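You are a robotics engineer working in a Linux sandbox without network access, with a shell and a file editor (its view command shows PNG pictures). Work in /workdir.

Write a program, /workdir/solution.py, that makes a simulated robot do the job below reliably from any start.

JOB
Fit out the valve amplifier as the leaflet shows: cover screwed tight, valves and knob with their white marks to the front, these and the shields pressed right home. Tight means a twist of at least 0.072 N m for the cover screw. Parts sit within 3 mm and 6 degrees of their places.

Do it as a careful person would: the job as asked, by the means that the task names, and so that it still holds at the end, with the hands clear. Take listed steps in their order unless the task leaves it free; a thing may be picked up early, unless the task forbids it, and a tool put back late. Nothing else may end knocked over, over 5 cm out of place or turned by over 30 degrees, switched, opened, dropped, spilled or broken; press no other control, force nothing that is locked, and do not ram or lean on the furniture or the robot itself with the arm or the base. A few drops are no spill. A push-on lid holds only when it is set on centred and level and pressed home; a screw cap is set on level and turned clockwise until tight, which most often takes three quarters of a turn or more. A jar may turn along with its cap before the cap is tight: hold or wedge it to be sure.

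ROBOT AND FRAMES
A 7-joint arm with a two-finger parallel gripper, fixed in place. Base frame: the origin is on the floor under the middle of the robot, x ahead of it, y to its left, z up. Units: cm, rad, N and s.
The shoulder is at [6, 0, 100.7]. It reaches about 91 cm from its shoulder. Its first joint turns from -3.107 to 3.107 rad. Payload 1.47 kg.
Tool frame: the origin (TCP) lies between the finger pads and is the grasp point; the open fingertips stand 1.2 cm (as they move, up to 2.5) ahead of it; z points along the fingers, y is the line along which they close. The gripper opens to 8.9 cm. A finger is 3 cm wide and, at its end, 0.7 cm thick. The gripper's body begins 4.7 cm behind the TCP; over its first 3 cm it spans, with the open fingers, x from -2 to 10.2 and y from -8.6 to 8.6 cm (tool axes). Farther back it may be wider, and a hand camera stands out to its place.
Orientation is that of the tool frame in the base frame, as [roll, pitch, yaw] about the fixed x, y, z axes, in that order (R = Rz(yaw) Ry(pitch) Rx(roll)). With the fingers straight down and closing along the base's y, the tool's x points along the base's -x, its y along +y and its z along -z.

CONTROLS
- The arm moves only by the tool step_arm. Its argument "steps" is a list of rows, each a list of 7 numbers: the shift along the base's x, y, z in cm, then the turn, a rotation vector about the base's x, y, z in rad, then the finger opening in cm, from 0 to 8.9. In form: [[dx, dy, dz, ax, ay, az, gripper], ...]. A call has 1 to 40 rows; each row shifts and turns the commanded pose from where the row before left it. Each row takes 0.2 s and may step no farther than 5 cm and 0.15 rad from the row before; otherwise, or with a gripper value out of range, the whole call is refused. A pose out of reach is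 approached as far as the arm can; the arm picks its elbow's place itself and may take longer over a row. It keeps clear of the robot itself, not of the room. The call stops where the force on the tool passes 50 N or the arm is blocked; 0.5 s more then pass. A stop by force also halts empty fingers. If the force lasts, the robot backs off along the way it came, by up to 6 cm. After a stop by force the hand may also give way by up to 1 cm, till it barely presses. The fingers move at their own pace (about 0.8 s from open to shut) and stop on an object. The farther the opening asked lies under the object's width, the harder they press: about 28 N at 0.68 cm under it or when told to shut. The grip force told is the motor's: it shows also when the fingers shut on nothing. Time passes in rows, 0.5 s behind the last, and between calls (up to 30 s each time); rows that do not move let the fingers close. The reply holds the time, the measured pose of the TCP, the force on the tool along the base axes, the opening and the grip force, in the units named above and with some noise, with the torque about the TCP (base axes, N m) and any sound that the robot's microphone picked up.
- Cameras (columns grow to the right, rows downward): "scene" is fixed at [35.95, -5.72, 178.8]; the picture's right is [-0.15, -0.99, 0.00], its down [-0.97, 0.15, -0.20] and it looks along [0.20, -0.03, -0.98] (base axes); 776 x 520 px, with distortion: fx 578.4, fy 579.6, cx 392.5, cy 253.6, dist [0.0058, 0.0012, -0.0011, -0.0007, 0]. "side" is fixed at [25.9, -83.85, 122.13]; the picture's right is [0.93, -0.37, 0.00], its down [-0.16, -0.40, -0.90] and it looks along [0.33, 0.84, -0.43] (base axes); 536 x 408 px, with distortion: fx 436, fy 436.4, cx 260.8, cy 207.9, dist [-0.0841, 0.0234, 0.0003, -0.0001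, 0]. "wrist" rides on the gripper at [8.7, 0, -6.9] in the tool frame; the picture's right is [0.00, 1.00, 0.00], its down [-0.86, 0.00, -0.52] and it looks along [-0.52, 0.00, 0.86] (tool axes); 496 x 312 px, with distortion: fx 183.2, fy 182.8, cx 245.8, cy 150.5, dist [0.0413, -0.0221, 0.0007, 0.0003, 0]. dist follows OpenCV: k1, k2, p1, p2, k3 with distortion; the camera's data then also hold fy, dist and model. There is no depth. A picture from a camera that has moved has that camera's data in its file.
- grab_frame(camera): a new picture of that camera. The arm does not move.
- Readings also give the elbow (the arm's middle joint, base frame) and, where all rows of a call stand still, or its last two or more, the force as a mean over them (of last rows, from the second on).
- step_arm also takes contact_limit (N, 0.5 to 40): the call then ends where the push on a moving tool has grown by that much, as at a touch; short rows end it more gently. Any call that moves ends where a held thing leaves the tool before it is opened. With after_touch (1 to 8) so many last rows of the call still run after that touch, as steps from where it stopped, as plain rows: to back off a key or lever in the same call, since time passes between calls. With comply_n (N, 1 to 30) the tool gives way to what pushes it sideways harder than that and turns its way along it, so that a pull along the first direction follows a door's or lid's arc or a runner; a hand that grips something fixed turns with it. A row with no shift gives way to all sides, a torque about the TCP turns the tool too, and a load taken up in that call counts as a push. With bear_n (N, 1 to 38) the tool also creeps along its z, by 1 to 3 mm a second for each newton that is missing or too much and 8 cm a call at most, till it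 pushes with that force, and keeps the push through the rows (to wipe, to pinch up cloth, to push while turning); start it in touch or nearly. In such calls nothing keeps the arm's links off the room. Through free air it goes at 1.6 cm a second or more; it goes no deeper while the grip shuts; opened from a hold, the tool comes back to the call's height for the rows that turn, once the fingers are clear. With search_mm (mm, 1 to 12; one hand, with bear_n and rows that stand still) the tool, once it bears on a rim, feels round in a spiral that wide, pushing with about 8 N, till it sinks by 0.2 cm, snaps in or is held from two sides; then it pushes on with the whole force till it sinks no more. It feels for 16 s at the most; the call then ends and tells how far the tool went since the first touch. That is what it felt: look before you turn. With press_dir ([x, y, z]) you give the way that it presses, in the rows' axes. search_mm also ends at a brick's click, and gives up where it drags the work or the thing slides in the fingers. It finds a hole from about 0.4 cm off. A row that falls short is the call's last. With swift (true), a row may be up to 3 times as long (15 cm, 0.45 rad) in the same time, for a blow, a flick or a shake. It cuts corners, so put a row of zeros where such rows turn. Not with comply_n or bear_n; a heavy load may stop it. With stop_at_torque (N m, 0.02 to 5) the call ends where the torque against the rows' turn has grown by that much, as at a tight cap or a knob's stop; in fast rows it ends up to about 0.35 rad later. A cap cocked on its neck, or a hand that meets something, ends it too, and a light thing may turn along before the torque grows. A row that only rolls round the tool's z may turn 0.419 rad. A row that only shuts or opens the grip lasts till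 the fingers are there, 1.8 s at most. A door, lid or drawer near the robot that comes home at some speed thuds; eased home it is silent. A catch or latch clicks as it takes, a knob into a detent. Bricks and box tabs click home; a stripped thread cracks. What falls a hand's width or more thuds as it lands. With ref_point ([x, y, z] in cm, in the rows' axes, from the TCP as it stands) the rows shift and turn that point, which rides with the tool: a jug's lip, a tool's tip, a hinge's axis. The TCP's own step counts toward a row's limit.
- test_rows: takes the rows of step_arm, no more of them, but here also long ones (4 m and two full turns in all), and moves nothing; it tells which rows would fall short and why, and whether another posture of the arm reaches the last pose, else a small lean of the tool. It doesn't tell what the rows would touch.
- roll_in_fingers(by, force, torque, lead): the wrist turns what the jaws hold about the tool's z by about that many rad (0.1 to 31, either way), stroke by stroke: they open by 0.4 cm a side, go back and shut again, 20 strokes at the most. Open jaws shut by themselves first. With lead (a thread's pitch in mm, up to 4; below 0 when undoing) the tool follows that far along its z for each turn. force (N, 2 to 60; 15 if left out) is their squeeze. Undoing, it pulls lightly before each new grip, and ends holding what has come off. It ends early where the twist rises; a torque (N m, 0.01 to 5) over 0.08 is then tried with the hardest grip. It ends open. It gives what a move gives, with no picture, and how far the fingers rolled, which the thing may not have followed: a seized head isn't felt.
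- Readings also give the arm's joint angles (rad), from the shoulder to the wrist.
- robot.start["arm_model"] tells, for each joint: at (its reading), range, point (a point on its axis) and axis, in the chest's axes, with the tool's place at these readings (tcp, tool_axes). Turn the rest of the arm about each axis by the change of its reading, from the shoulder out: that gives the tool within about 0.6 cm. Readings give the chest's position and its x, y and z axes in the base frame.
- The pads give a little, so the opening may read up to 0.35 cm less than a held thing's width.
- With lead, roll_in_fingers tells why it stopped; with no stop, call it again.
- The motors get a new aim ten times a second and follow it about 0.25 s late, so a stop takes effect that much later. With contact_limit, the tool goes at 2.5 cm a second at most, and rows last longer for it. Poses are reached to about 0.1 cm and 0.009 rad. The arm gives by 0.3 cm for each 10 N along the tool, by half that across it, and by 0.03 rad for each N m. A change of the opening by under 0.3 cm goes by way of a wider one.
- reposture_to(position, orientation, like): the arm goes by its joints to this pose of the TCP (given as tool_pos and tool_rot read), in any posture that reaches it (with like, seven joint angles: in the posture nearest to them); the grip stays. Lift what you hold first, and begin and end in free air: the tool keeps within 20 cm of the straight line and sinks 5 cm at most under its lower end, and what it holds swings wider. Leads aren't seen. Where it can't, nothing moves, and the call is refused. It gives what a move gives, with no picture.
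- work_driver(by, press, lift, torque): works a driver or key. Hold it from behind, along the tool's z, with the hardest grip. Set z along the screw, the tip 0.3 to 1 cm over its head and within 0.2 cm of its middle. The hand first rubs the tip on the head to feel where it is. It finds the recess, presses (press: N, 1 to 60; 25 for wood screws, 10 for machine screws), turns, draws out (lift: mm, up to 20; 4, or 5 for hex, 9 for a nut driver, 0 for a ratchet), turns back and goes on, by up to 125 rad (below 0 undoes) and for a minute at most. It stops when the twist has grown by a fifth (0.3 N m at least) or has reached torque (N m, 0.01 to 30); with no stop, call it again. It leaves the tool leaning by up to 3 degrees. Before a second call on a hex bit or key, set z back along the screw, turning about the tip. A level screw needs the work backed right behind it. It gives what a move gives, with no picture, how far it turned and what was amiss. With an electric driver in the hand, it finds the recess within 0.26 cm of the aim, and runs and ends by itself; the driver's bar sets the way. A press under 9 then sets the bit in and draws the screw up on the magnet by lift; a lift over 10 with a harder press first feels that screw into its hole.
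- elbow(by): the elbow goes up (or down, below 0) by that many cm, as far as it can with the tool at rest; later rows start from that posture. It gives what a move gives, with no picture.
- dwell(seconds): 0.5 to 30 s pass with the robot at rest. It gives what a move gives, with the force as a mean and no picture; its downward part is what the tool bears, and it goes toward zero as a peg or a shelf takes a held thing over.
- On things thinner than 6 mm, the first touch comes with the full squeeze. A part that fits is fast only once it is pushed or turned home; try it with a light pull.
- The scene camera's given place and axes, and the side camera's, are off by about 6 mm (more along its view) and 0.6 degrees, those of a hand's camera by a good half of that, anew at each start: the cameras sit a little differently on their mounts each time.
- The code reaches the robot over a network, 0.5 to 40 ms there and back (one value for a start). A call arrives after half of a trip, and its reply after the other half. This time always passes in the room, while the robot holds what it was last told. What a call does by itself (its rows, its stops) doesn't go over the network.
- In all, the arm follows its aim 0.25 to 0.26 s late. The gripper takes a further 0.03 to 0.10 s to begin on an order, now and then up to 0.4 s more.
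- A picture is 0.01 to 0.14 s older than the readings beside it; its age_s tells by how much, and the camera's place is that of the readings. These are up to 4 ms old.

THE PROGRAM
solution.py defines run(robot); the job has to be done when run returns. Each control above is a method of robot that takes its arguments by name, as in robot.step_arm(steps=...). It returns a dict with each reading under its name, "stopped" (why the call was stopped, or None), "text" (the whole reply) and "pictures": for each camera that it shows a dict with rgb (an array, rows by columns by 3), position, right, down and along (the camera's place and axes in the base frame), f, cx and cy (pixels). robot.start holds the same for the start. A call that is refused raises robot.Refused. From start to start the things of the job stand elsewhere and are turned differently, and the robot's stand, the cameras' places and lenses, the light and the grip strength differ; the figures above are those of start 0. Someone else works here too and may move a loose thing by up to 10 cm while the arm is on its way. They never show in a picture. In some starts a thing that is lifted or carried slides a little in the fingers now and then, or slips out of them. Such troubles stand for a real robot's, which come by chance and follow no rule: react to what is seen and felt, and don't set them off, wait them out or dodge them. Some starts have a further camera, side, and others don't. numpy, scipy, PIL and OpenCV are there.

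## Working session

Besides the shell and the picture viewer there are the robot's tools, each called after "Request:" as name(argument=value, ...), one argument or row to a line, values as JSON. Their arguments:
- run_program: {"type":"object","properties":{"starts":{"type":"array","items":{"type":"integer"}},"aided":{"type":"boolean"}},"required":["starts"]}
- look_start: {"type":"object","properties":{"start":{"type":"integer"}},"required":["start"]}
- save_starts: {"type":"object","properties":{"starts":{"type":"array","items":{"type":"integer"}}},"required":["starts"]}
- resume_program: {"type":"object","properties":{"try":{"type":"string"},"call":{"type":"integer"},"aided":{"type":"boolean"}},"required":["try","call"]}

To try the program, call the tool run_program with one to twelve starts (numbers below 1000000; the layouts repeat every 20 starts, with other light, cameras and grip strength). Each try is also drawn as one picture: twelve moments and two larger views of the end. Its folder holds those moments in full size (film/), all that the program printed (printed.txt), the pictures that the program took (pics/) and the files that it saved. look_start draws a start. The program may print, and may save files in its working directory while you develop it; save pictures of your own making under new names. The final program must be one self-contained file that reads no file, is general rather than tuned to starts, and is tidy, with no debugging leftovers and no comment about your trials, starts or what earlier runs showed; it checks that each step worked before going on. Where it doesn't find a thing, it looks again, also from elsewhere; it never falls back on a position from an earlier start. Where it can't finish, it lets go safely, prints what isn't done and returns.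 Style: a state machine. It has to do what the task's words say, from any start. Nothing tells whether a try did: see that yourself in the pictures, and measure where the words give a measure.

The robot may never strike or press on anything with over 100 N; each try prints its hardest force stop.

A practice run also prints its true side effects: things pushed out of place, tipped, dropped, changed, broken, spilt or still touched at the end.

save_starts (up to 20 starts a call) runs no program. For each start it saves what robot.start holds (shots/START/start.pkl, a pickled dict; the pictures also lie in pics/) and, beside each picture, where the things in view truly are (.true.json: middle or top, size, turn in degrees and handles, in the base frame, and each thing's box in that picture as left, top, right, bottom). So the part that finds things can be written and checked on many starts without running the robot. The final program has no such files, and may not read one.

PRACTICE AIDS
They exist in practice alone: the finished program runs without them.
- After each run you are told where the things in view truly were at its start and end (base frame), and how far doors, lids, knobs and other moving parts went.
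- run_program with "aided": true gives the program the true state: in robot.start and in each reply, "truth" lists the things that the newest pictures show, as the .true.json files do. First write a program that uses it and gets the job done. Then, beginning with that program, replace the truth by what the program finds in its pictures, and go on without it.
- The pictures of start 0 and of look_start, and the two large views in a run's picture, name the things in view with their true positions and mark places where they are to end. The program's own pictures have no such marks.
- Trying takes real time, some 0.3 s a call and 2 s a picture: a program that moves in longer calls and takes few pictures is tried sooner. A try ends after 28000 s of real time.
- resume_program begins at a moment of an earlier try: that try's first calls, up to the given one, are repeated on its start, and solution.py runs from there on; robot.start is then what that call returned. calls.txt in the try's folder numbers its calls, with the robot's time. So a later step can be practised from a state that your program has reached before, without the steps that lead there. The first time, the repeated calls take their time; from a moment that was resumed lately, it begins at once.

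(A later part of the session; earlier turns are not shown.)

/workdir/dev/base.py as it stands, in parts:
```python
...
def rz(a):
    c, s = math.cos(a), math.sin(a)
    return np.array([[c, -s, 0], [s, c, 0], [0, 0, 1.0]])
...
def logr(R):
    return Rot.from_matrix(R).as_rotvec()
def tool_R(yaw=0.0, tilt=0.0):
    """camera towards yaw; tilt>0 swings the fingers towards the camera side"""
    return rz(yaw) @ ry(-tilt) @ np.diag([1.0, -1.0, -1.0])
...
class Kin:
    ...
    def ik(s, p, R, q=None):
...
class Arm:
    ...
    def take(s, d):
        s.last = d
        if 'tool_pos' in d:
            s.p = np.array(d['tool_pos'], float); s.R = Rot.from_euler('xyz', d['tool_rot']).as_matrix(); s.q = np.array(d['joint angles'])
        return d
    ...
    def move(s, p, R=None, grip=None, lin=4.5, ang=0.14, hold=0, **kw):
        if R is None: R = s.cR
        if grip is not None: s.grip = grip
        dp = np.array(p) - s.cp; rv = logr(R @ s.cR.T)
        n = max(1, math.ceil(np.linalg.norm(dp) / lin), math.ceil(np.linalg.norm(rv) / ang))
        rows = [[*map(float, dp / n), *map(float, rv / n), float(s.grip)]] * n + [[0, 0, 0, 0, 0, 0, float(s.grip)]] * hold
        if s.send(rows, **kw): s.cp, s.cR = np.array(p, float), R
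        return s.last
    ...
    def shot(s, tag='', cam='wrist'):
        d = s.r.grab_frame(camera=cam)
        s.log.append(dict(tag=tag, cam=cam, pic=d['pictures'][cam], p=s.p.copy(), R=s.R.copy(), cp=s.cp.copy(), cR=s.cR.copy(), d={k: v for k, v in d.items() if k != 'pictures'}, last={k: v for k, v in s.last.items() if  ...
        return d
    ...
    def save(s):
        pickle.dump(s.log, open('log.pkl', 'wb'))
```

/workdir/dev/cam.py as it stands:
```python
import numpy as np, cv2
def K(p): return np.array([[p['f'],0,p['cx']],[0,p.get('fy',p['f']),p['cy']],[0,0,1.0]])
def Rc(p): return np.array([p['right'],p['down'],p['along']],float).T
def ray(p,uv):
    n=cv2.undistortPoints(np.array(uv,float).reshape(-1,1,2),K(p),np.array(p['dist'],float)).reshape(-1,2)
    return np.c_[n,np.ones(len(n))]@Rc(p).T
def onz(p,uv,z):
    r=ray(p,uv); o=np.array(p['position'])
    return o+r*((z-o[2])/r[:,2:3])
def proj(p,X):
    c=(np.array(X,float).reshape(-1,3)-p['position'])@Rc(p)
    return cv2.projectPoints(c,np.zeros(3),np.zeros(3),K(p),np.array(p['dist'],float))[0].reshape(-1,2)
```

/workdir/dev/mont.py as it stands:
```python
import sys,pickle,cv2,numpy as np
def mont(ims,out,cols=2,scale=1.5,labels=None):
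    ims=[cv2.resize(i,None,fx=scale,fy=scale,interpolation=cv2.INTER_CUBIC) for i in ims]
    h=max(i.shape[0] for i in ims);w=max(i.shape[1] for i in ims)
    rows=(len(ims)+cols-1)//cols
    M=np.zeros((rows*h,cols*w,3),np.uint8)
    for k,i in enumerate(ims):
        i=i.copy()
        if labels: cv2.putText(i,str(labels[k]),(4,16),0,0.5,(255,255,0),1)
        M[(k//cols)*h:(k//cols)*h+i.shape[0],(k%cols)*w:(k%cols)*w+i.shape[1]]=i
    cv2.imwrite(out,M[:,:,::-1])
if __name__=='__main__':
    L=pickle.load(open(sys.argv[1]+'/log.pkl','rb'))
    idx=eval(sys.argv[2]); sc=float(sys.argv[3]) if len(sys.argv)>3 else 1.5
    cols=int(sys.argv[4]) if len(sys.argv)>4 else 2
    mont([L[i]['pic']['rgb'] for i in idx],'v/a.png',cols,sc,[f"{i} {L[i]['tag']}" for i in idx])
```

View /workdir/v/a.png

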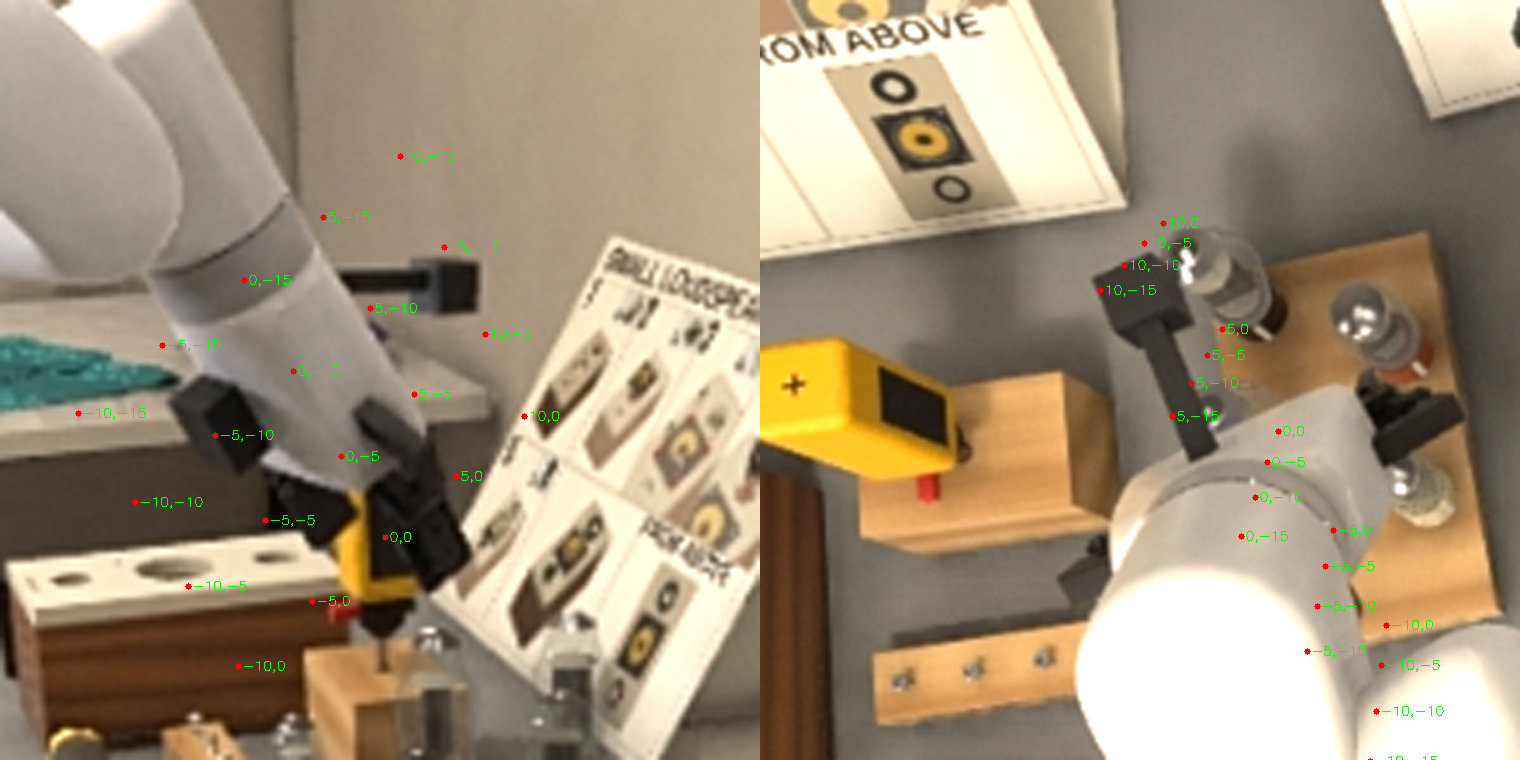

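```bash
cd /workdir; cat >> dev/cam.py <<'E'
def rect(p,c,z,half,res,yaw=0):
    """top view: up = +x (turned by yaw), left = +y"""
    n=[int(2*h/res) for h in half]
    u=half[0]-(np.arange(n[0])+.5)*res; v=half[1]-(np.arange(n[1])+.5)*res
    U,V=np.meshgrid(u,v,indexing='ij'); cs,sn=np.cos(yaw),np.sin(yaw)
    X=np.stack([c[0]+cs*U-sn*V,c[1]+sn*U+cs*V,np.full_like(U,z)],-1).reshape(-1,3)
    q=(X-p['position'])@Rc(p); x=q[:,0]/q[:,2]; y=q[:,1]/q[:,2]; r2=x*x+y*y; k=p['dist']
    d=1+k[0]*r2+k[1]*r2*r2
    xd=x*d+2*k[2]*x*y+k[3]*(r2+2*x*x); yd=y*d+k[2]*(r2+2*y*y)+2*k[3]*x*y
    bad=(q[:,2]<1)|(r2>3.2)
    mx=np.where(bad,-9,p['f']*xd+p['cx']); my=p['fy']*yd+p['cy']
    return cv2.remap(p['rgb'],mx.reshape(n).astype('f4'),my.reshape(n).astype('f4'),cv2.INTER_CUBIC)
E
python3 -c "
import sys; sys.path.insert(0,'dev')
from mont import *; from cam import *
L=pickle.load(open('runs/003_start0/log.pkl','rb'))
mont([np.clip(rect(L[i]['pic'],(53.8,-8),78.5,(12,17),0.045)*1.4,0,255).astype('u1') for i in (6,7,8,9)],'v/a.png',2,1)
"
```

```text
(no output)
```

View /workdir/v/a.png

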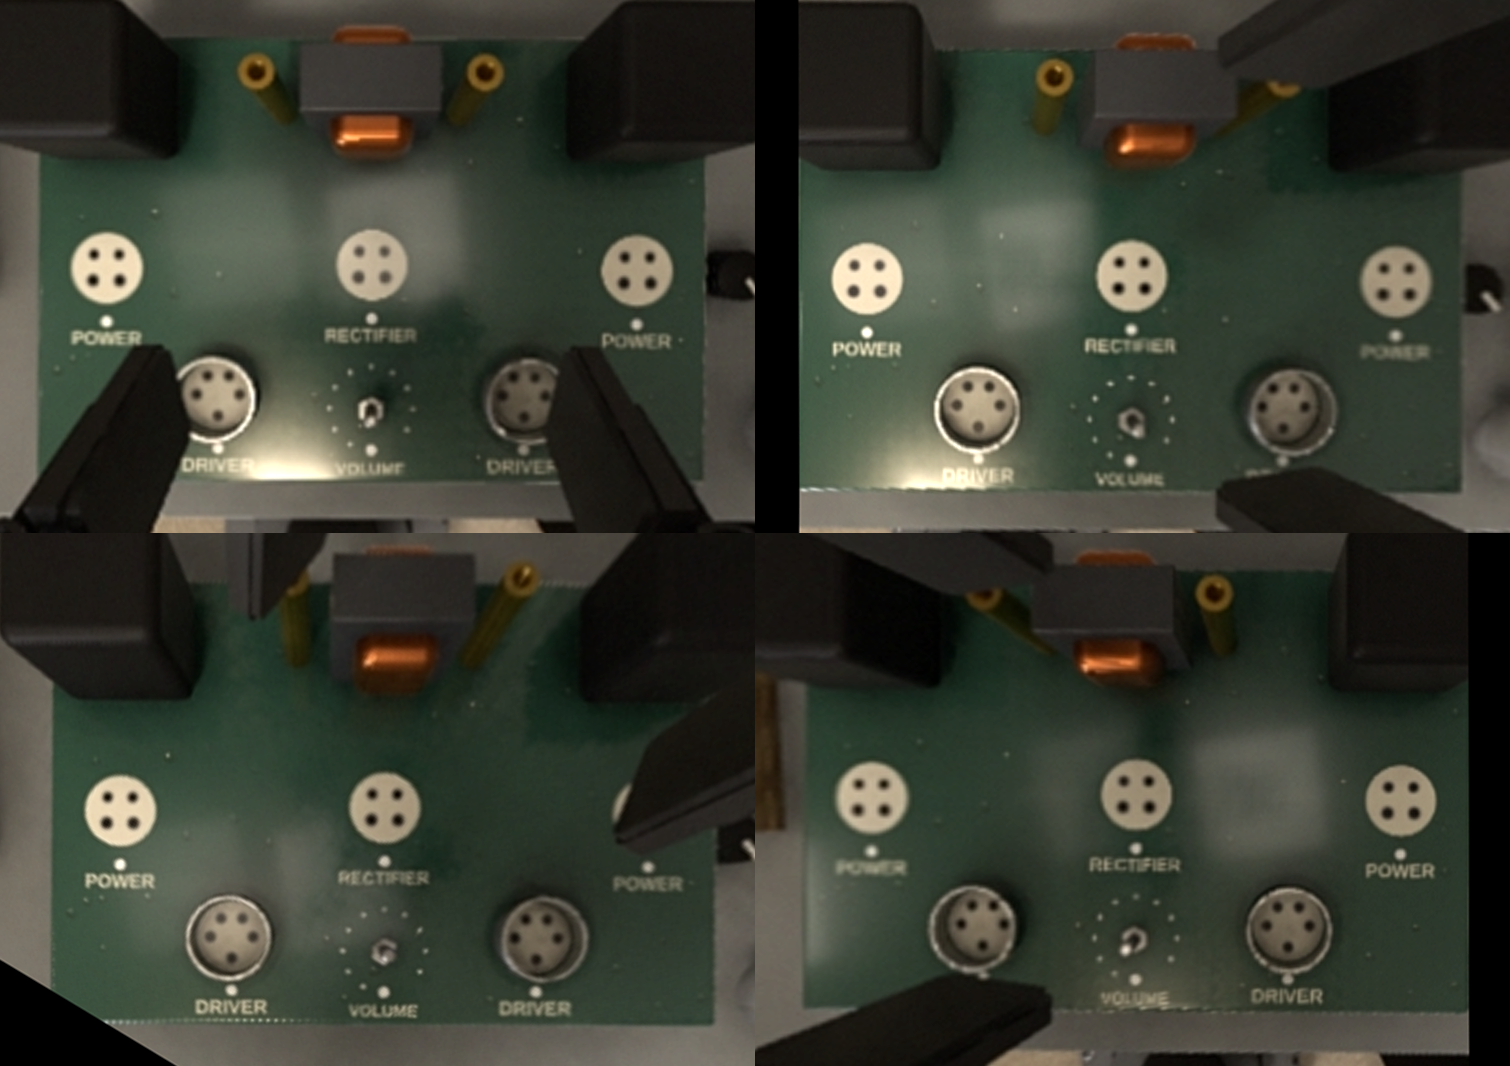

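```bash
cd /workdir; cat > dev/ba.py <<'E'
import sys; sys.path.insert(0,'dev')
from cam import *; import pickle
from scipy.optimize import least_squares
from scipy.spatial.transform import Rotation as Rot
np.set_printoptions(precision=3,suppress=True,linewidth=200)
L=[l for l in pickle.load(open('runs/003_start0/log.pkl','rb'))[6:12]]+pickle.load(open('runs/002_start0/log.pkl','rb'))[:7]
C=np.array([53.8,-8,0])
pts={}
for n,(u,v) in dict(pl=(0,12),pr=(0,-12),re=(0.2,0)).items():
    for k,(a,b) in enumerate([(.58,.56),(.58,-.56),(-.58,.6),(-.58,-.6)]): pts[f'{n}{k}']=((u+a,v+b,78.5),'dark',.25)
    pts[n+'dot']=((u-2.4,v,78.5),'light',.25)
for n,(u,v) in dict(dl=(-5.8,7),dr=(-5.8,-7)).items():
    for k,a in enumerate(np.radians([180,90,-90,30,-30])): pts[f'{n}{k}']=((u+.95*np.cos(a),v+.95*np.sin(a),78.5),'dark',.22)
    pts[n+'dot']=((u-2.4,v,78.5),'light',.25)
pts['kdot']=((-8.2,0,78.5),'light',.25)
pts['postl']=((6.5,3.8,83.4),'post',.25); pts['postr']=((6.5,-3.8,83.4),'post',.25)
def corr(p,m):
    q=dict(p); R=Rc(p); q['position']=np.array(p['position'])+R@m[:3]; R=R@Rot.from_rotvec(m[3:6]).as_matrix()
    q['right'],q['down'],q['along']=R.T; return q
def find(p,X,kind,r,srch):
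    res=.03; h=srch+2.2*r
    im=rect(p,X,X[2],(h,h),res).astype('f4'); g=im.mean(2) if kind!='post' else im[...,0]
    n=int(2*r/res); yy,xx=np.mgrid[-n:n+1,-n:n+1]*res; t=cv2.GaussianBlur((np.hypot(xx,yy)<r).astype('f4'),(0,0),2)*(1 if kind=='light' else -1)
    s=cv2.matchTemplate(g,t,cv2.TM_CCOEFF_NORMED); i,j=np.unravel_index(s.argmax(),s.shape)
    if s.max()<.8 or min(i,j)==0 or i==s.shape[0]-1 or j==s.shape[1]-1: return None
    d=lambda a,b,c:(a-c)/(2*(a-2*b+c))
    fi=i+d(*s[i-1:i+2,j])+n+.5; fj=j+d(*s[i,j-1:j+2])+n+.5
    if np.ptp(g[i:i+2*n,j:j+2*n])<25: return None
    return proj(p,[X[0]+h-fi*res,X[1]+h-fj*res,X[2]])[0]
names=list(pts); X=np.array([pts[n][0] for n in names])+C
m=np.zeros(6)
# coarse with dots
for it,(sel,srch) in enumerate([('dot',.8),('dot',.5),('',.4),('',.3),('',.2)]):
    obs=[]
    for i,l in enumerate(L):
        p=corr(l['pic'],m)
        for k,n in enumerate(names):
            if sel in n:
                uv=find(p,X[k],pts[n][1],pts[n][2],srch)
                if uv is not None: obs.append((i,k,uv))
    X0=X.copy()
    def f(x):
        XX=x[6:].reshape(-1,3); P=[proj(corr(l['pic'],x[:6]),XX) for l in L]
        return np.r_[np.concatenate([P[i][k]-uv for i,k,uv in obs]),.3*(XX-X0).ravel()]
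    r=least_squares(f,np.r_[m,X.ravel()],loss='soft_l1',f_scale=.3); m=r.x[:6]; Xn=r.x[6:].reshape(-1,3)
    if sel:
        for k,n in enumerate(names):
            if 'dot' not in n and n[:2]+'dot' in names: kk=names.index(n[:2]+'dot'); Xn[k]=X[k]+Xn[kk]-X[kk]
    X=Xn
    e=r.fun[:2*len(obs)].reshape(-1,2); print(len(obs),'rms',np.sqrt(np.median(e**2)),m)
for k,n in enumerate(names): print(n,X[k]-C,sum(o[1]==k for o in obs))
for i,l in enumerate(L):
    ee=e[[o[0]==i for o in obs]]; print(l['tag'],len(ee),ee.mean(0),ee.std(0))
pickle.dump(m,open('dev/m0.pkl','wb'))
E
python3 dev/ba.py
```

```text
65 rms 0.07968829442860056 [ 0.318  0.15  -0.221 -0.002  0.    -0.006]
65 rms 0.07694015271181776 [ 0.318  0.149 -0.222 -0.002  0.    -0.006]
337 rms 0.08526233306858803 [ 0.32   0.162 -0.196 -0.002 -0.    -0.006]
336 rms 0.08594283315954401 [ 0.32   0.162 -0.196 -0.002 -0.    -0.006]
336 rms 0.08561183783418723 [ 0.32   0.162 -0.196 -0.002 -0.    -0.006]
pl0 [ 0.291 12.284 78.971] 12
pl1 [ 0.293 11.178 78.964] 12
pl2 [-0.858 12.32  78.972] 12
pl3 [-0.858 11.139 78.968] 12
pldot [-2.683 11.731 78.935] 13
pr0 [  0.298 -11.293  78.959] 12
pr1 [  0.297 -12.405  78.958] 12
pr2 [ -0.854 -11.256  78.959] 12
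pr3 [ -0.852 -12.441  78.961] 12
prdot [ -2.682 -11.847  78.927] 13
re0 [ 0.491  0.494 78.966] 12
re1 [ 0.492 -0.619 78.967] 12
re2 [-0.658  0.534 78.954] 13
re3 [-0.658 -0.655 78.968] 12
redot [-2.482 -0.057 78.934] 13
dl0 [-6.868  6.735 78.966] 9
dl1 [-5.896  7.695 78.965] 13
dl2 [-5.895  5.77  78.99 ] 12
dl3 [-5.07   7.218 78.96 ] 12
dl4 [-5.069  6.253 78.964] 11
dldot [-8.292  6.711 78.987] 7
dr0 [-6.847 -6.848 78.976] 11
dr1 [-5.89  -5.877 78.977] 12
dr2 [-5.891 -7.812 78.959] 12
dr3 [-5.061 -6.374 78.962] 12
dr4 [-5.059 -7.351 78.927] 12
drdot [-8.276 -6.848 78.916] 7
kdot [-8.341 -0.057 78.909] 12
postl [ 6.683  3.855 83.905] 5
postr [ 6.683 -3.953 83.89 ] 5
ch0 27 [-0.022  0.024] [0.136 0.078]
ch90 26 [-0.062  0.022] [0.109 0.06 ]
ch150 24 [ 0.324 -0.127] [0.143 0.084]
ch-90 27 [-0.008  0.05 ] [0.064 0.068]
ch-150 24 [-0.039 -0.049] [0.075 0.067]
ch0b 25 [ 0.129 -0.061] [0.439 0.214]
chassis_top 29 [-0.287  0.093] [0.085 0.096]
chassis_top2 26 [ 0.076 -0.006] [0.067 0.05 ]
chassis_obl 28 [0.131 0.008] [0.054 0.07 ]
chassis_front 27 [-0.048 -0.121] [0.093 0.065]
chassis_frontl 24 [-0.1    0.114] [0.207 0.132]
chassis_back 23 [0.027 0.086] [0.171 0.083]
chassis_back_top 26 [-0.023  0.024] [0.108 0.096]
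```

```bash
cd /workdir; python3 -c "
import sys; sys.path.insert(0,'dev')
from base import *; from cam import *
L=[l for l in pickle.load(open('runs/003_start0/log.pkl','rb')) if l['cam']=='wrist']
A=np.vstack([np.c_[l['R'],np.eye(3)] for l in L]); y=np.concatenate([l['pic']['position']-l['p'] for l in L])
x=np.linalg.lstsq(A,y,rcond=None)[0]; print(x); print((A@x-y).reshape(-1,3).T)
print(np.array([logr(L[0]['R'].T@Rc(L[0]['pic'])@(l['R'].T@Rc(l['pic'])).T) for l in L]).T)
print(L[0]['R'].T@Rc(L[0]['pic']))
print(np.array([l['p']-l['cp'] for l in L]).T)
print(np.array([l['last']['force']+l['last']['moment'] for l in L]).T)
print(L[0]['last']['text'])
"
```

```text
[ 8.673 -0.008 -6.957  0.121 -0.049  0.105]
[[-0.001  0.001 -0.021  0.026  0.007 -0.022  0.022  0.016 -0.01   0.003 -0.031  0.008  0.034 -0.033]
 [ 0.012 -0.009  0.011  0.026  0.01  -0.027  0.037  0.003 -0.021 -0.025  0.004 -0.014  0.007 -0.012]
 [ 0.002 -0.008  0.01   0.01  -0.015 -0.003  0.025  0.006 -0.013 -0.022 -0.005 -0.004  0.005  0.013]]
[[ 0.    -0.     0.001  0.    -0.    -0.001 -0.     0.001  0.001 -0.     0.001  0.     0.    -0.001]
 [ 0.    -0.001 -0.001 -0.001 -0.001 -0.001 -0.002  0.001 -0.002 -0.     0.    -0.001 -0.001 -0.001]
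 [ 0.    -0.001 -0.     0.001 -0.001  0.     0.002  0.001  0.001 -0.001 -0.     0.001 -0.    -0.   ]]
[[-0.    -0.855 -0.518]
 [ 1.    -0.001 -0.   ]
 [-0.    -0.518  0.856]]
[[-0.008  0.057 -0.179 -0.053 -0.049 -0.01   0.075  0.    -0.095 -0.05  -0.102 -0.221 -0.164 -0.232]
 [-0.229  0.074 -0.209 -0.13  -0.09  -0.067 -0.02  -0.113  0.01  -0.17  -0.015  0.016 -0.147 -0.149]
 [ 0.093  0.11   0.349 -0.321 -0.109 -0.127 -0.017 -0.177 -0.187 -0.072 -0.142  0.092 -0.024 -0.011]]
[[ 0.   -0.1  -0.1  -0.7   0.6  -0.3  -0.3  -0.3  -0.3  -0.5   0.3  -0.4  -0.4   1.2 ]
 [-0.5  -0.8  -0.3   1.1   0.1   0.6   0.1  -0.1  -0.4  -0.2   0.    0.3   0.5   0.7 ]
 [-0.5  -0.7   0.1  -0.1  -0.5   0.2   0.6  -1.7  -0.1   0.    0.6  -0.1   0.7  -1.2 ]
 [ 0.02  0.01  0.02 -0.01  0.    0.01 -0.01 -0.01 -0.05  0.02  0.01  0.   -0.01  0.  ]
 [ 0.03  0.01  0.   -0.02  0.   -0.01 -0.01  0.04 -0.05 -0.03 -0.03  0.01  0.04  0.03]
 [ 0.02 -0.01  0.01 -0.03 -0.01  0.02 -0.02  0.01  0.    0.02  0.02  0.02 -0.02  0.01]]
t: 8.2
tool_pos: [56.95, 18.83, 93.73]
tool_rot: [3.14, -0.503, 0.302]
force: [0.0, -0.5, -0.5]
mean force: [0.24, -0.05, 0.28]
moment: [0.02, 0.03, 0.02]
finger_gap: 8.87
gripper_force: 0.1
joint angles: [0.368, 0.017, -0.014, 2.321, -0.093, 0.304, 0.134]
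elbow: [11.63, 1.98, 129.78]
chest position: [-0.01, 0.02, 100.7]
chest axes: [[1.0, 0.0, 0.0], [0.0, 1.0, 0.0], [0.0, 0.0, 1.0]]
```

```bash
cd /workdir; cat >> dev/cam.py <<'E'
from scipy.spatial.transform import Rotation as Rot
def corr(p,m):
    q=dict(p); R=Rc(p); q['position']=np.array(p['position'])+R@m[:3]; R=R@Rot.from_rotvec(m[3:6]).as_matrix()
    q['right'],q['down'],q['along']=R.T; return q
def grid(im,half,res,step=1.0,gain=1.5):
    im=np.clip(im*gain,0,255).astype('u1').copy(); h,w=im.shape[:2]
    for u in np.arange(-int(half[0]/step),int(half[0]/step)+1)*step:
        for v in np.arange(-int(half[1]/step),int(half[1]/step)+1)*step:
            cv2.circle(im,(int((half[1]-v)/res),int((half[0]-u)/res)),2 if (u or v) else 3,(255,0,0) if (u or v) else (0,255,255),-1)
    return im
E
python3 -c "
import sys; sys.path.insert(0,'dev')
from mont import *; from cam import *
m=pickle.load(open('dev/m0.pkl','rb'))
L3=pickle.load(open('runs/003_start0/log.pkl','rb'));L2=pickle.load(open('runs/002_start0/log.pkl','rb'))
def R(l,c,z,h,yaw=0): 
    res=2*h/500; return grid(rect(corr(l['pic'],m),c,z,(h,h),res,np.radians(yaw)),(h,h),res)
mont([R(L3[12],(52.6,-36.4),78.2,6,2),R(L3[12],(52.9,-27.6),74.8,2.5,-50),R(L2[7],(44.2,-31.2),81.1,3),R(L3[12],(62.1,-38.6),75.4,4.5,-16),R(L3[14],(72.3,-36.3),95.6,3.5,-23),R(L3[0],(61.5,20.2),75.6,12,4)],'v/a.png',3,1)
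"
```

```text
(no output)
```

View /workdir/v/a.png

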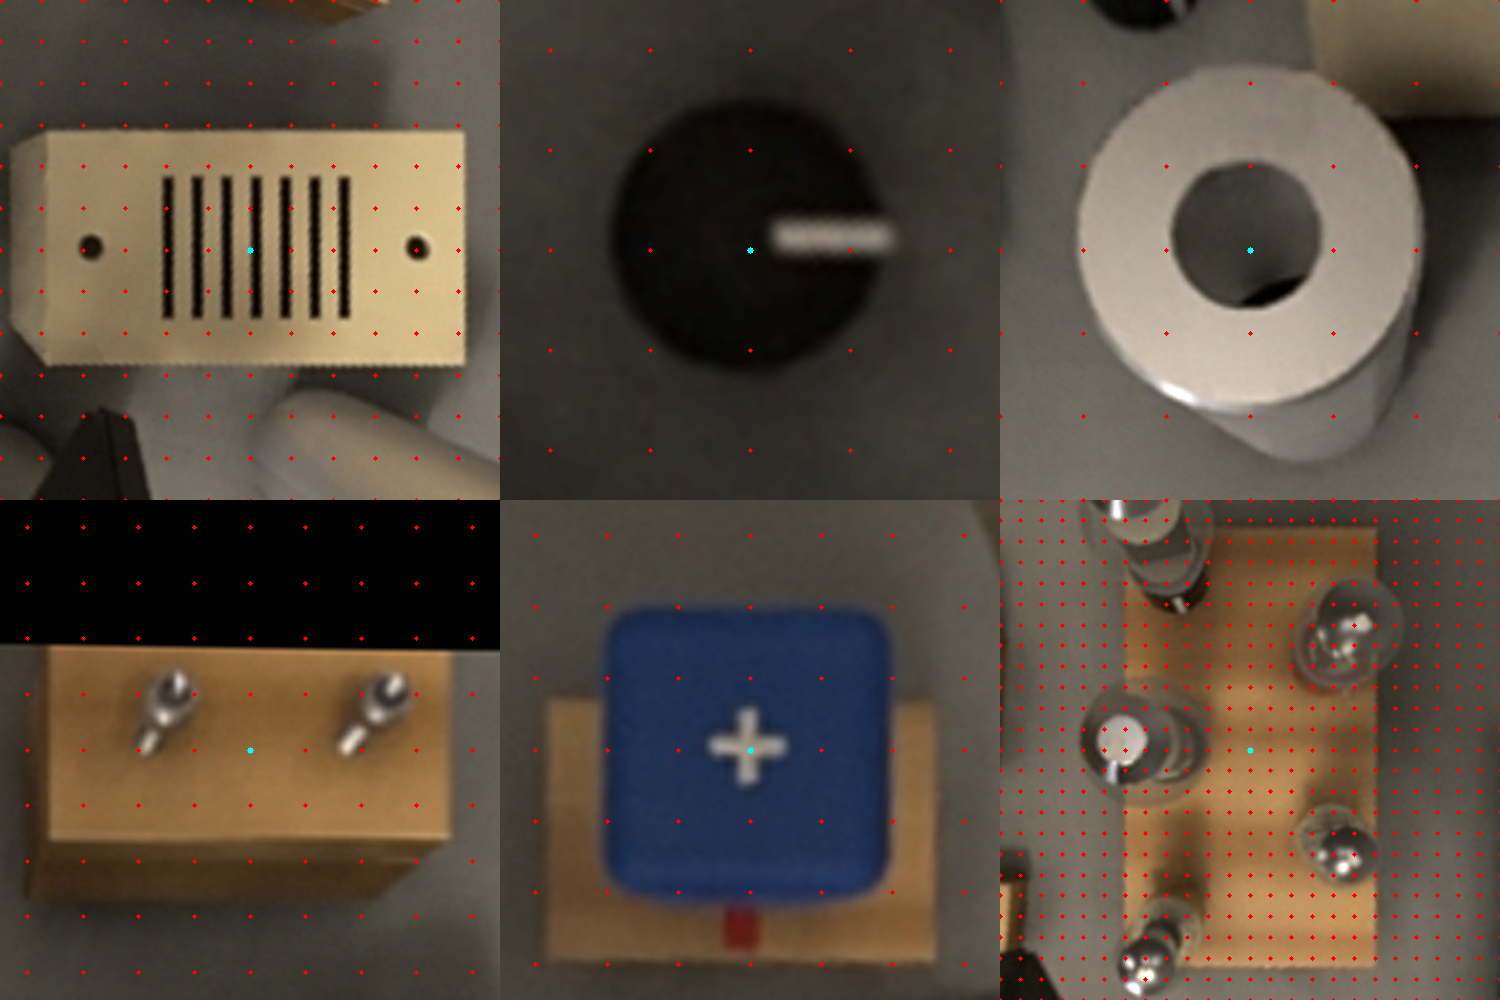

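```bash
cd /workdir; cat >> dev/base.py <<'E'
    def say(s, tag=''):
        d = s.last
        extra = [l for l in d['text'].split('\n') if l.split(':')[0] not in ('t', 'tool_pos', 'tool_rot', 'force', 'moment', 'finger_gap', 'gripper_force', 'joint angles', 'elbow', 'chest position', 'chest axes', "joints allow a turn about the tool's z of")]
        print(f"{tag} t={d['t']} p={s.p + s.b} dp={s.p - s.cp} dR={logr(s.R @ s.cR.T)} F={d['force']} M={d['moment']} gap={d['finger_gap']} gf={d['gripper_force']} J3={s.q[2]}", d['stopped'], extra)
    def bias(s):
        st = s.r.start
        s.b = st['pictures']['wrist']['position'] - (np.array(st['tool_pos']) + Rot.from_euler('xyz', st['tool_rot']).as_matrix() @ [8.673, 0, -6.957])
    def rep(s, P, R):
        p = np.array(P) - s.b
        q = s.kin.ik(p, R)
        s.take(s.r.reposture_to(position=p.tolist(), orientation=Rot.from_matrix(R).as_euler('xyz').tolist(), like=q.tolist()))
        s.cp, s.cR = p, R
    def to(s, P, R=None, n=0, **kw):
        """move from the measured pose"""
        R = s.cR if R is None else R
        for i in range(n + 1):
            s.cp, s.cR = s.p.copy(), s.R.copy()
            s.move(np.array(P) - s.b, R, **kw)
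    def raw(s, rows, **kw):
        s.take(s.r.step_arm(steps=[list(map(float, r)) for r in rows], **kw))
    def fingers(s, g, n=1):
        s.grip = g; s.raw([[0, 0, 0, 0, 0, 0, g]] * n)
E
cat > dev/e3.py <<'E'
def run(robot):
    a = Arm(robot); a.bias(); print(a.b)
    a.rep([50, -10, 100], tool_R(0.3, 0.0)); a.say('rep')
    for i in range(3):
        a.raw([[0] * 6 + [8.9]]); a.say('zero')
    for d in (0.03, 0.03, 0.03, 0.1, -0.1, -0.03, -0.03):
        a.raw([[d, d, d, 0, 0, 0, 8.9]]); a.say(f'step {d}')
    a.to([52, -20, 100]); a.say('to')
    for i in range(3):
        a.to([52, -20, 100]); a.say('fix')
    R = tool_R(math.radians(92), 0)
    a.rep([52.65, -36.52, 92], R); a.say('rep')
    a.fingers(7.4)
    a.to([52.65, -36.52, 84], R, n=1); a.say('pre'); a.shot('pre')
    a.to([52.65, -36.52, 77.3], R, contact_limit=5); a.say('down')
    a.to([52.65, -36.52, 77.3], R); a.say('down')
    a.fingers(0); a.say('grip'); a.shot('grip')
    a.to([52.65, -36.52, 93], R); a.say('up'); a.shot('up')
    a.take(robot.dwell(seconds=1)); a.say('dwell')
    R = tool_R(math.radians(90), 0)
    a.to([60.5, -8.05, 93], R, n=1); a.say('over'); a.shot('over')
    a.to([60.5, -8.05, 89], R, n=1); a.say('over'); a.shot('over2')
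    a.to([60.5, -8.05, 82.5], R, contact_limit=4); a.say('down'); a.shot('down')
    a.fingers(7.4); a.say('open')
    a.to([60.5, -8.05, 93], R); a.say('up'); a.shot('up')
    a.save()
E
sed -i 's/math.radians(92)/math.radians(2-90)/; s/math.radians(90)/math.radians(-90)/' dev/e3.py
cat dev/base.py dev/e3.py > solution.py
```

```text
(no output)
```

Request:
run_program(
  starts=[0],
  aided=true,
)

```text
start 0: the program ran to its end; ended at 39 s after 38 calls; force stops 0; side effects: none; picture: runs/004_start0/film.png
truly, at the start (base frame, cm): amplifier chassis middle [53.8, -8.0, 78.5], turned -90.0 degrees; transformer cover middle [52.6, -36.4, 75.6], turned -88.0 degrees; cover screw middle [62.6, -36.9, 75.6], turned 164.0 degrees; cover screw middle [61.6, -40.3, 75.6], turned 164.0 degrees; volume knob middle [52.9, -27.6, 73.9], turned -50.0 degrees; rectifier valve middle [65.8, 16.9, 79.5], turned -141.0 degrees; driver valve middle [53.3, 23.3, 78.6], turned 159.0 degrees; driver valve middle [57.8, 16.3, 78.6], turned -126.0 degrees; power valve middle [61.3, 23.8, 80.4], turned 144.0 degrees; power valve middle [69.3, 24.3, 80.4], turned -161.0 degrees; valve shield middle [44.2, -31.2, 77.1], turned 180.0 degrees; valve shield middle [45.7, -41.5, 77.1], turned 179.0 degrees; cross screwdriver middle [45.0, 36.0, 74.5], turned -90.0 degrees; electric cross screwdriver middle [62.7, 38.5, 88.9], turned -90.0 degrees; woofer screw middle [52.3, 33.1, 75.6], turned 180.0 degrees; woofer screw middle [52.3, 36.7, 75.6], turned 180.0 degrees
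truly, at the end (base frame, cm): amplifier chassis middle [53.8, -8.0, 78.5], turned -90.0 degrees; transformer cover middle [60.4, -7.9, 81.4], turned -90.0 degrees; cover screw middle [62.6, -36.9, 75.6], turned 164.0 degrees; cover screw middle [61.6, -40.3, 75.6], turned 164.0 degrees; volume knob middle [52.9, -27.6, 73.9], turned -50.0 degrees; rectifier valve middle [65.8, 16.9, 79.5], turned -141.0 degrees; driver valve middle [53.3, 23.3, 78.6], turned 159.0 degrees; driver valve middle [57.8, 16.3, 78.6], turned -126.0 degrees; power valve middle [61.3, 23.8, 80.4], turned 144.0 degrees; power valve middle [69.3, 24.3, 80.4], turned -161.0 degrees; valve shield middle [44.2, -31.2, 77.1], turned 180.0 degrees; valve shield middle [45.7, -41.5, 77.1], turned 179.0 degrees; cross screwdriver middle [74.1, -4.0, 74.5], turned -79.0 degrees; electric cross screwdriver middle [72.3, -36.3, 88.9], turned -113.0 degrees; way bar (green end pushed in: it drives in; red: o middle [71.9, -36.1, 83.8], slid to 0.5 (shut -0.5, open 0.5); amplifier leaflet middle [91.8, -5.2, 86.3], turned -83.0 degrees
truly, parts that move: way bar (green end pushed in: it drives in; red: o slides from -5 (shut) to 5 (open) mm: 5 at the start, 5 to 5 on the way, 5 at the end; electric cross screwdriver shaft turns from 0 (shut) to 360 (open) degrees: -0 at the start, -0 to -0 on the way, -0 at the end
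0, -0.9, -0.1] M=[0.01, -0.01, 0.01] gap=7.43 gf=0.1 J3=-0.033 None []
down t=22.5 p=[ 52.623 -36.641  77.163] dp=[-0.027 -0.121 -0.137] dR=[ 0.003 -0.001 -0.003] F=[-0.4, 0.4, -0.6] M=[-0.01, -0.01, 0.0] gap=7.43 gf=0.1 J3=-0.035 None []
grip t=24.2 p=[ 52.673 -36.551  77.263] dp=[ 0.023 -0.031 -0.037] dR=[-0.003 -0.001 -0.003] F=[0.3, -0.2, 1.1] M=[0.0, 0.0, 0.02] gap=5.6 gf=27.7 J3=-0.04 None ['mean force: [-0.03, 0.15, 0.36]']
up t=26.3 p=[ 52.723 -36.451  92.793] dp=[ 0.073  0.069 -0.207] dR=[ 0.004 -0.005  0.005] F=[-0.6, -0.2, -2.1] M=[-0.02, 0.02, 0.0] gap=5.6 gf=27.9 J3=-0.061 None []
dwell t=27.8 p=[ 52.723 -36.451  92.803] dp=[ 0.073  0.069 -0.197] dR=[ 0.004 -0.005  0.005] F=[0.5, -0.2, -0.8] M=[0.0, -0.04, -0.02] gap=5.6 gf=27.8 J3=-0.061 None ['mean force: [-0.07, 0.16, -1.03]']
over t=30.5 p=[60.583 -8.021 93.103] dp=[0.083 0.029 0.103] dR=[-0.002  0.002 -0.002] F=[-0.1, 0.0, -0.9] M=[-0.02, 0.03, -0.01] gap=5.6 gf=27.7 J3=0.127 None []
over t=32.7 p=[60.433 -8.001 88.973] dp=[-0.067  0.049 -0.027] dR=[-0.002  0.002 -0.002] F=[0.0, -0.5, -1.4] M=[-0.02, 0.02, 0.02] gap=5.6 gf=27.9 J3=0.119 None []
STOP t: 36.1 | tool_pos: [60.42, -7.96, 83.0] | tool_rot: [3.14, 0.002, -1.564] | force: [-0.1, 0.4, -1.5] | moment: [0.0, -0.01, -0.03] | finger_gap: 5.6 | gripper_force: 27.8 | joint angles: [-0.243, 0.431, 0.106, 1.883, -0.058, 0.831, 1.457] | elbow: [22.59, -3.6, 124.99] | joints allow a turn about the tool's z of: [1.745, -5.061] | chest position: [-0.01, 0.02, 100.7] | chest axes: [[1.0, 0.0, 0.0], [0.0, 1.0, 0.0], [0.0, 0.0, 1.0]] | stopped in row 2: the force on the tool changed by as much as was asked; the commanded pose now lies on the row's line, as far along as the tool got
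down t=36.1 p=[60.553 -8.021 83.103] dp=[0. 0. 0.] dR=[0. 0. 0.] F=[-0.1, 0.4, -1.5] M=[0.0, -0.01, -0.03] gap=5.6 gf=27.8 J3=0.106 stopped in row 2: the force on the tool changed by as much as was asked; the commanded pose now lies on the row's line, as far along as the tool got ["stopped in row 2: the force on the tool changed by as much as was asked; the commanded pose now lies on the row's line, as far along as the tool got"]
open t=37.4 p=[60.533 -8.011 83.263] dp=[-0.02  0.01  0.16] dR=[0. 0. 0.] F=[0.2, 0.4, 0.4] M=[0.07, -0.02, 0.01] gap=7.4 gf=0.2 J3=0.106 None ['mean force: [-0.11, -0.1, -0.42]']
up t=38.5 p=[60.413 -8.191 93.043] dp=[-0.087 -0.141  0.043] dR=[ 0.002 -0.002 -0.002] F=[-1.0, -0.3, -0.3] M=[-0.03, -0.03, 0.01] gap=7.4 gf=0.1 J3=0.103 None []
```

```bash
cd /workdir; cat $(ls -d runs/* | tail -1)/printed.txt | head -22
```

```text
[ 0.133 -0.061  0.103]
rep t=2.8 p=[ 50.043 -10.051  99.983] dp=[ 0.043 -0.051 -0.017] dR=[ 0.002 -0.001 -0.003] F=[-0.7, -1.0, 0.9] M=[-0.02, 0.01, 0.02] gap=8.87 gf=0.0 J3=-0.12 None []
zero t=3.5 p=[ 50.043 -10.031  99.983] dp=[ 0.043 -0.031 -0.017] dR=[ 0.    -0.002 -0.002] F=[0.8, 0.2, -0.6] M=[-0.02, 0.02, -0.03] gap=8.87 gf=0.0 J3=-0.12 None ['mean force: [0.09, -0.26, -0.12]']
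zero t=4.2 p=[ 50.043 -10.031  99.983] dp=[ 0.043 -0.031 -0.017] dR=[ 0.    -0.002 -0.002] F=[0.5, 0.3, 0.6] M=[0.03, 0.03, 0.01] gap=8.87 gf=0.1 J3=-0.12 None ['mean force: [0.14, 0.17, 0.19]']
zero t=4.9 p=[ 50.043 -10.031  99.983] dp=[ 0.043 -0.031 -0.017] dR=[ 0.    -0.002 -0.002] F=[0.4, 0.1, 0.1] M=[0.01, 0.01, 0.04] gap=8.87 gf=0.1 J3=-0.12 None ['mean force: [-0.16, -0.25, 0.33]']
step 0.03 t=5.6 p=[ 50.043 -10.021 100.093] dp=[ 0.043 -0.021  0.093] dR=[ 0.    -0.002 -0.002] F=[-0.5, -0.5, 0.8] M=[-0.01, 0.04, 0.02] gap=8.87 gf=0.1 J3=-0.12 None []
step 0.03 t=6.3 p=[ 50.043 -10.021 100.103] dp=[ 0.043 -0.021  0.103] dR=[ 0.    -0.002 -0.002] F=[0.6, 0.5, 0.4] M=[-0.01, 0.02, 0.04] gap=8.87 gf=0.0 J3=-0.12 None []
step 0.03 t=7.1 p=[ 50.073  -9.911 100.093] dp=[0.073 0.089 0.093] dR=[ 0.    -0.002 -0.002] F=[-0.3, -0.5, -0.3] M=[0.01, -0.01, 0.01] gap=8.87 gf=0.1 J3=-0.119 None []
step 0.1 t=7.8 p=[ 50.203  -9.931 100.253] dp=[0.203 0.069 0.253] dR=[ 0.    -0.002 -0.002] F=[0.2, -0.3, -1.0] M=[0.0, -0.01, -0.03] gap=8.87 gf=0.1 J3=-0.119 None []
step -0.1 t=8.5 p=[ 50.113  -9.941 100.103] dp=[0.113 0.059 0.103] dR=[ 0.    -0.002 -0.002] F=[0.6, 0.9, 0.0] M=[0.01, 0.01, -0.01] gap=8.87 gf=0.0 J3=-0.119 None []
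step -0.03 t=9.2 p=[ 50.013  -9.911 100.023] dp=[0.013 0.089 0.023] dR=[ 0.    -0.002 -0.002] F=[-0.6, 0.0, -0.2] M=[0.02, 0.04, -0.05] gap=8.87 gf=0.1 J3=-0.119 None []
step -0.03 t=9.9 p=[ 50.013  -9.911 100.033] dp=[0.013 0.089 0.033] dR=[ 0.    -0.002 -0.002] F=[-0.5, -0.2, -0.4] M=[0.0, 0.0, -0.03] gap=8.87 gf=0.1 J3=-0.119 None []
to t=11.1 p=[ 52.073 -20.081 100.013] dp=[ 0.073 -0.081  0.013] dR=[0.003 0.001 0.   ] F=[0.4, 0.5, 0.1] M=[0.02, 0.03, 0.01] gap=8.87 gf=0.0 J3=-0.222 None []
fix t=11.9 p=[ 51.983 -20.001  99.973] dp=[-0.017 -0.001 -0.027] dR=[ 0.    -0.002 -0.002] F=[-0.5, 0.2, 0.1] M=[0.03, 0.01, 0.01] gap=8.87 gf=0.0 J3=-0.222 None []
fix t=12.7 p=[ 51.983 -20.011  99.963] dp=[-0.017 -0.011 -0.037] dR=[ 0.    -0.002 -0.002] F=[-0.2, -0.7, -0.1] M=[-0.01, 0.0, -0.01] gap=8.87 gf=0.1 J3=-0.222 None []
fix t=13.4 p=[ 51.983 -19.881 100.053] dp=[-0.017  0.119  0.053] dR=[-0.006  0.008  0.007] F=[-0.6, -0.1, -0.7] M=[-0.01, 0.01, -0.01] gap=8.87 gf=0.1 J3=-0.218 None []
rep t=15.9 p=[ 52.653 -36.551  91.973] dp=[ 0.003 -0.031 -0.027] dR=[ 0.002  0.004 -0.002] F=[-0.9, -0.2, -0.4] M=[0.0, 0.01, 0.03] gap=8.87 gf=0.1 J3=-0.026 None []
pre t=18.6 p=[ 52.703 -36.451  84.033] dp=[0.053 0.069 0.033] dR=[-0.002  0.    -0.002] F=[-0.2, -0.5, -0.7] M=[0.0, -0.01, 0.0] gap=7.43 gf=0.1 J3=-0.033 None []
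down t=21.8 p=[ 52.763 -36.661  77.543] dp=[ 0.113 -0.141  0.243] dR=[ 0.004 -0.001  0.005] F=[0.0, -0.9, -0.1] M=[0.01, -0.01, 0.01] gap=7.43 gf=0.1 J3=-0.033 None []
down t=22.5 p=[ 52.623 -36.641  77.163] dp=[-0.027 -0.121 -0.137] dR=[ 0.003 -0.001 -0.003] F=[-0.4, 0.4, -0.6] M=[-0.01, -0.01, 0.0] gap=7.43 gf=0.1 J3=-0.035 None []
grip t=24.2 p=[ 52.673 -36.551  77.263] dp=[ 0.023 -0.031 -0.037] dR=[-0.003 -0.001 -0.003] F=[0.3, -0.2, 1.1] M=[0.0, 0.0, 0.02] gap=5.6 gf=27.7 J3=-0.04 None ['mean force: [-0.03, 0.15, 0.36]']
up t=26.3 p=[ 52.723 -36.451  92.793] dp=[ 0.073  0.069 -0.207] dR=[ 0.004 -0.005  0.005] F=[-0.6, -0.2, -2.1] M=[-0.02, 0.02, 0.0] gap=5.6 gf=27.9 J3=-0.061 None []
```

```bash
cd /workdir; python3 - <<'E'
s=open('dev/base.py').read()
s=s.replace('''        st = s.r.start
        s.b = st['pictures']['wrist']['position'] - (np.array(st['tool_pos']) + Rot.from_euler('xyz', st['tool_rot']).as_matrix() @ [8.673, 0, -6.957])''','''        s.b = np.zeros(3)''')
s=s.replace('''        for i in range(n + 1):
            s.cp, s.cR = s.p.copy(), s.R.copy()
            s.move(np.array(P) - s.b, R, **kw)''','''        P = np.array(P, float); s.move(P, R, **kw)
        for i in range(n):
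            if np.linalg.norm(s.p - P) < 0.06: break
            s.move(s.cp + 0.8 * (P - s.p), R)''')
s=s.replace('''    def fingers(''','''    def tr(s, *names):
        d = s.shot('tr')
        for x in d['truth']:
            if any(n in x['name'] for n in names): print('   ', {k: v for k, v in x.items() if k not in ('box', 'size', 'shut_open', 'moves')})
    def fingers(''')
open('dev/base.py','w').write(s)
E
cat > dev/e4.py <<'E'
def run(robot):
    a = Arm(robot); a.bias()
    a.kin = Kin(KSTART)
    yaw = math.radians(172); R = tool_R(yaw, -math.pi / 4)
    P = np.array([72.3, -36.3, 87.1]) + 0.5 * rz(yaw)[:, 0]
    a.fingers(8.9)
    a.to(a.cp + [0, 0, 9])
    a.rep(P - R[:, 2] * 14 + [0, 0, 3], R); a.say('rep'); print(a.q)
    a.tr('electric', 'way')
    a.to(P - R[:, 2] * 7, R); a.say('pre'); a.tr('electric', 'way')
    a.to(P, R, contact_limit=4); a.say('in'); a.to(P, R, n=2); a.say('in'); print(a.q); a.shot('side', 'side')
    a.tr('electric', 'way')
    a.fingers(0); a.say('grip'); a.tr('electric', 'way')
    a.to(P + [0, 0, 9], R, lin=2); a.say('up'); a.tr('electric', 'way', 'cover screw'); print(a.q); a.shot('side', 'side')
    a.take(robot.dwell(seconds=1)); a.say('dwell')
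    a.save()
E
python3 -c "
import pickle
d=pickle.load(open('shots/0/start.pkl','rb'))
print('KSTART=',{k:d[k] for k in ('arm_model','chest position','chest axes','tool_rot')})" > dev/k0.py
cat dev/base.py dev/k0.py dev/e4.py > solution.py; tail -3 runs/004_start0/calls.txt
```

```text
36 37.4 s step_arm
37 38.5 s step_arm
38 38.5 s grab_frame
```

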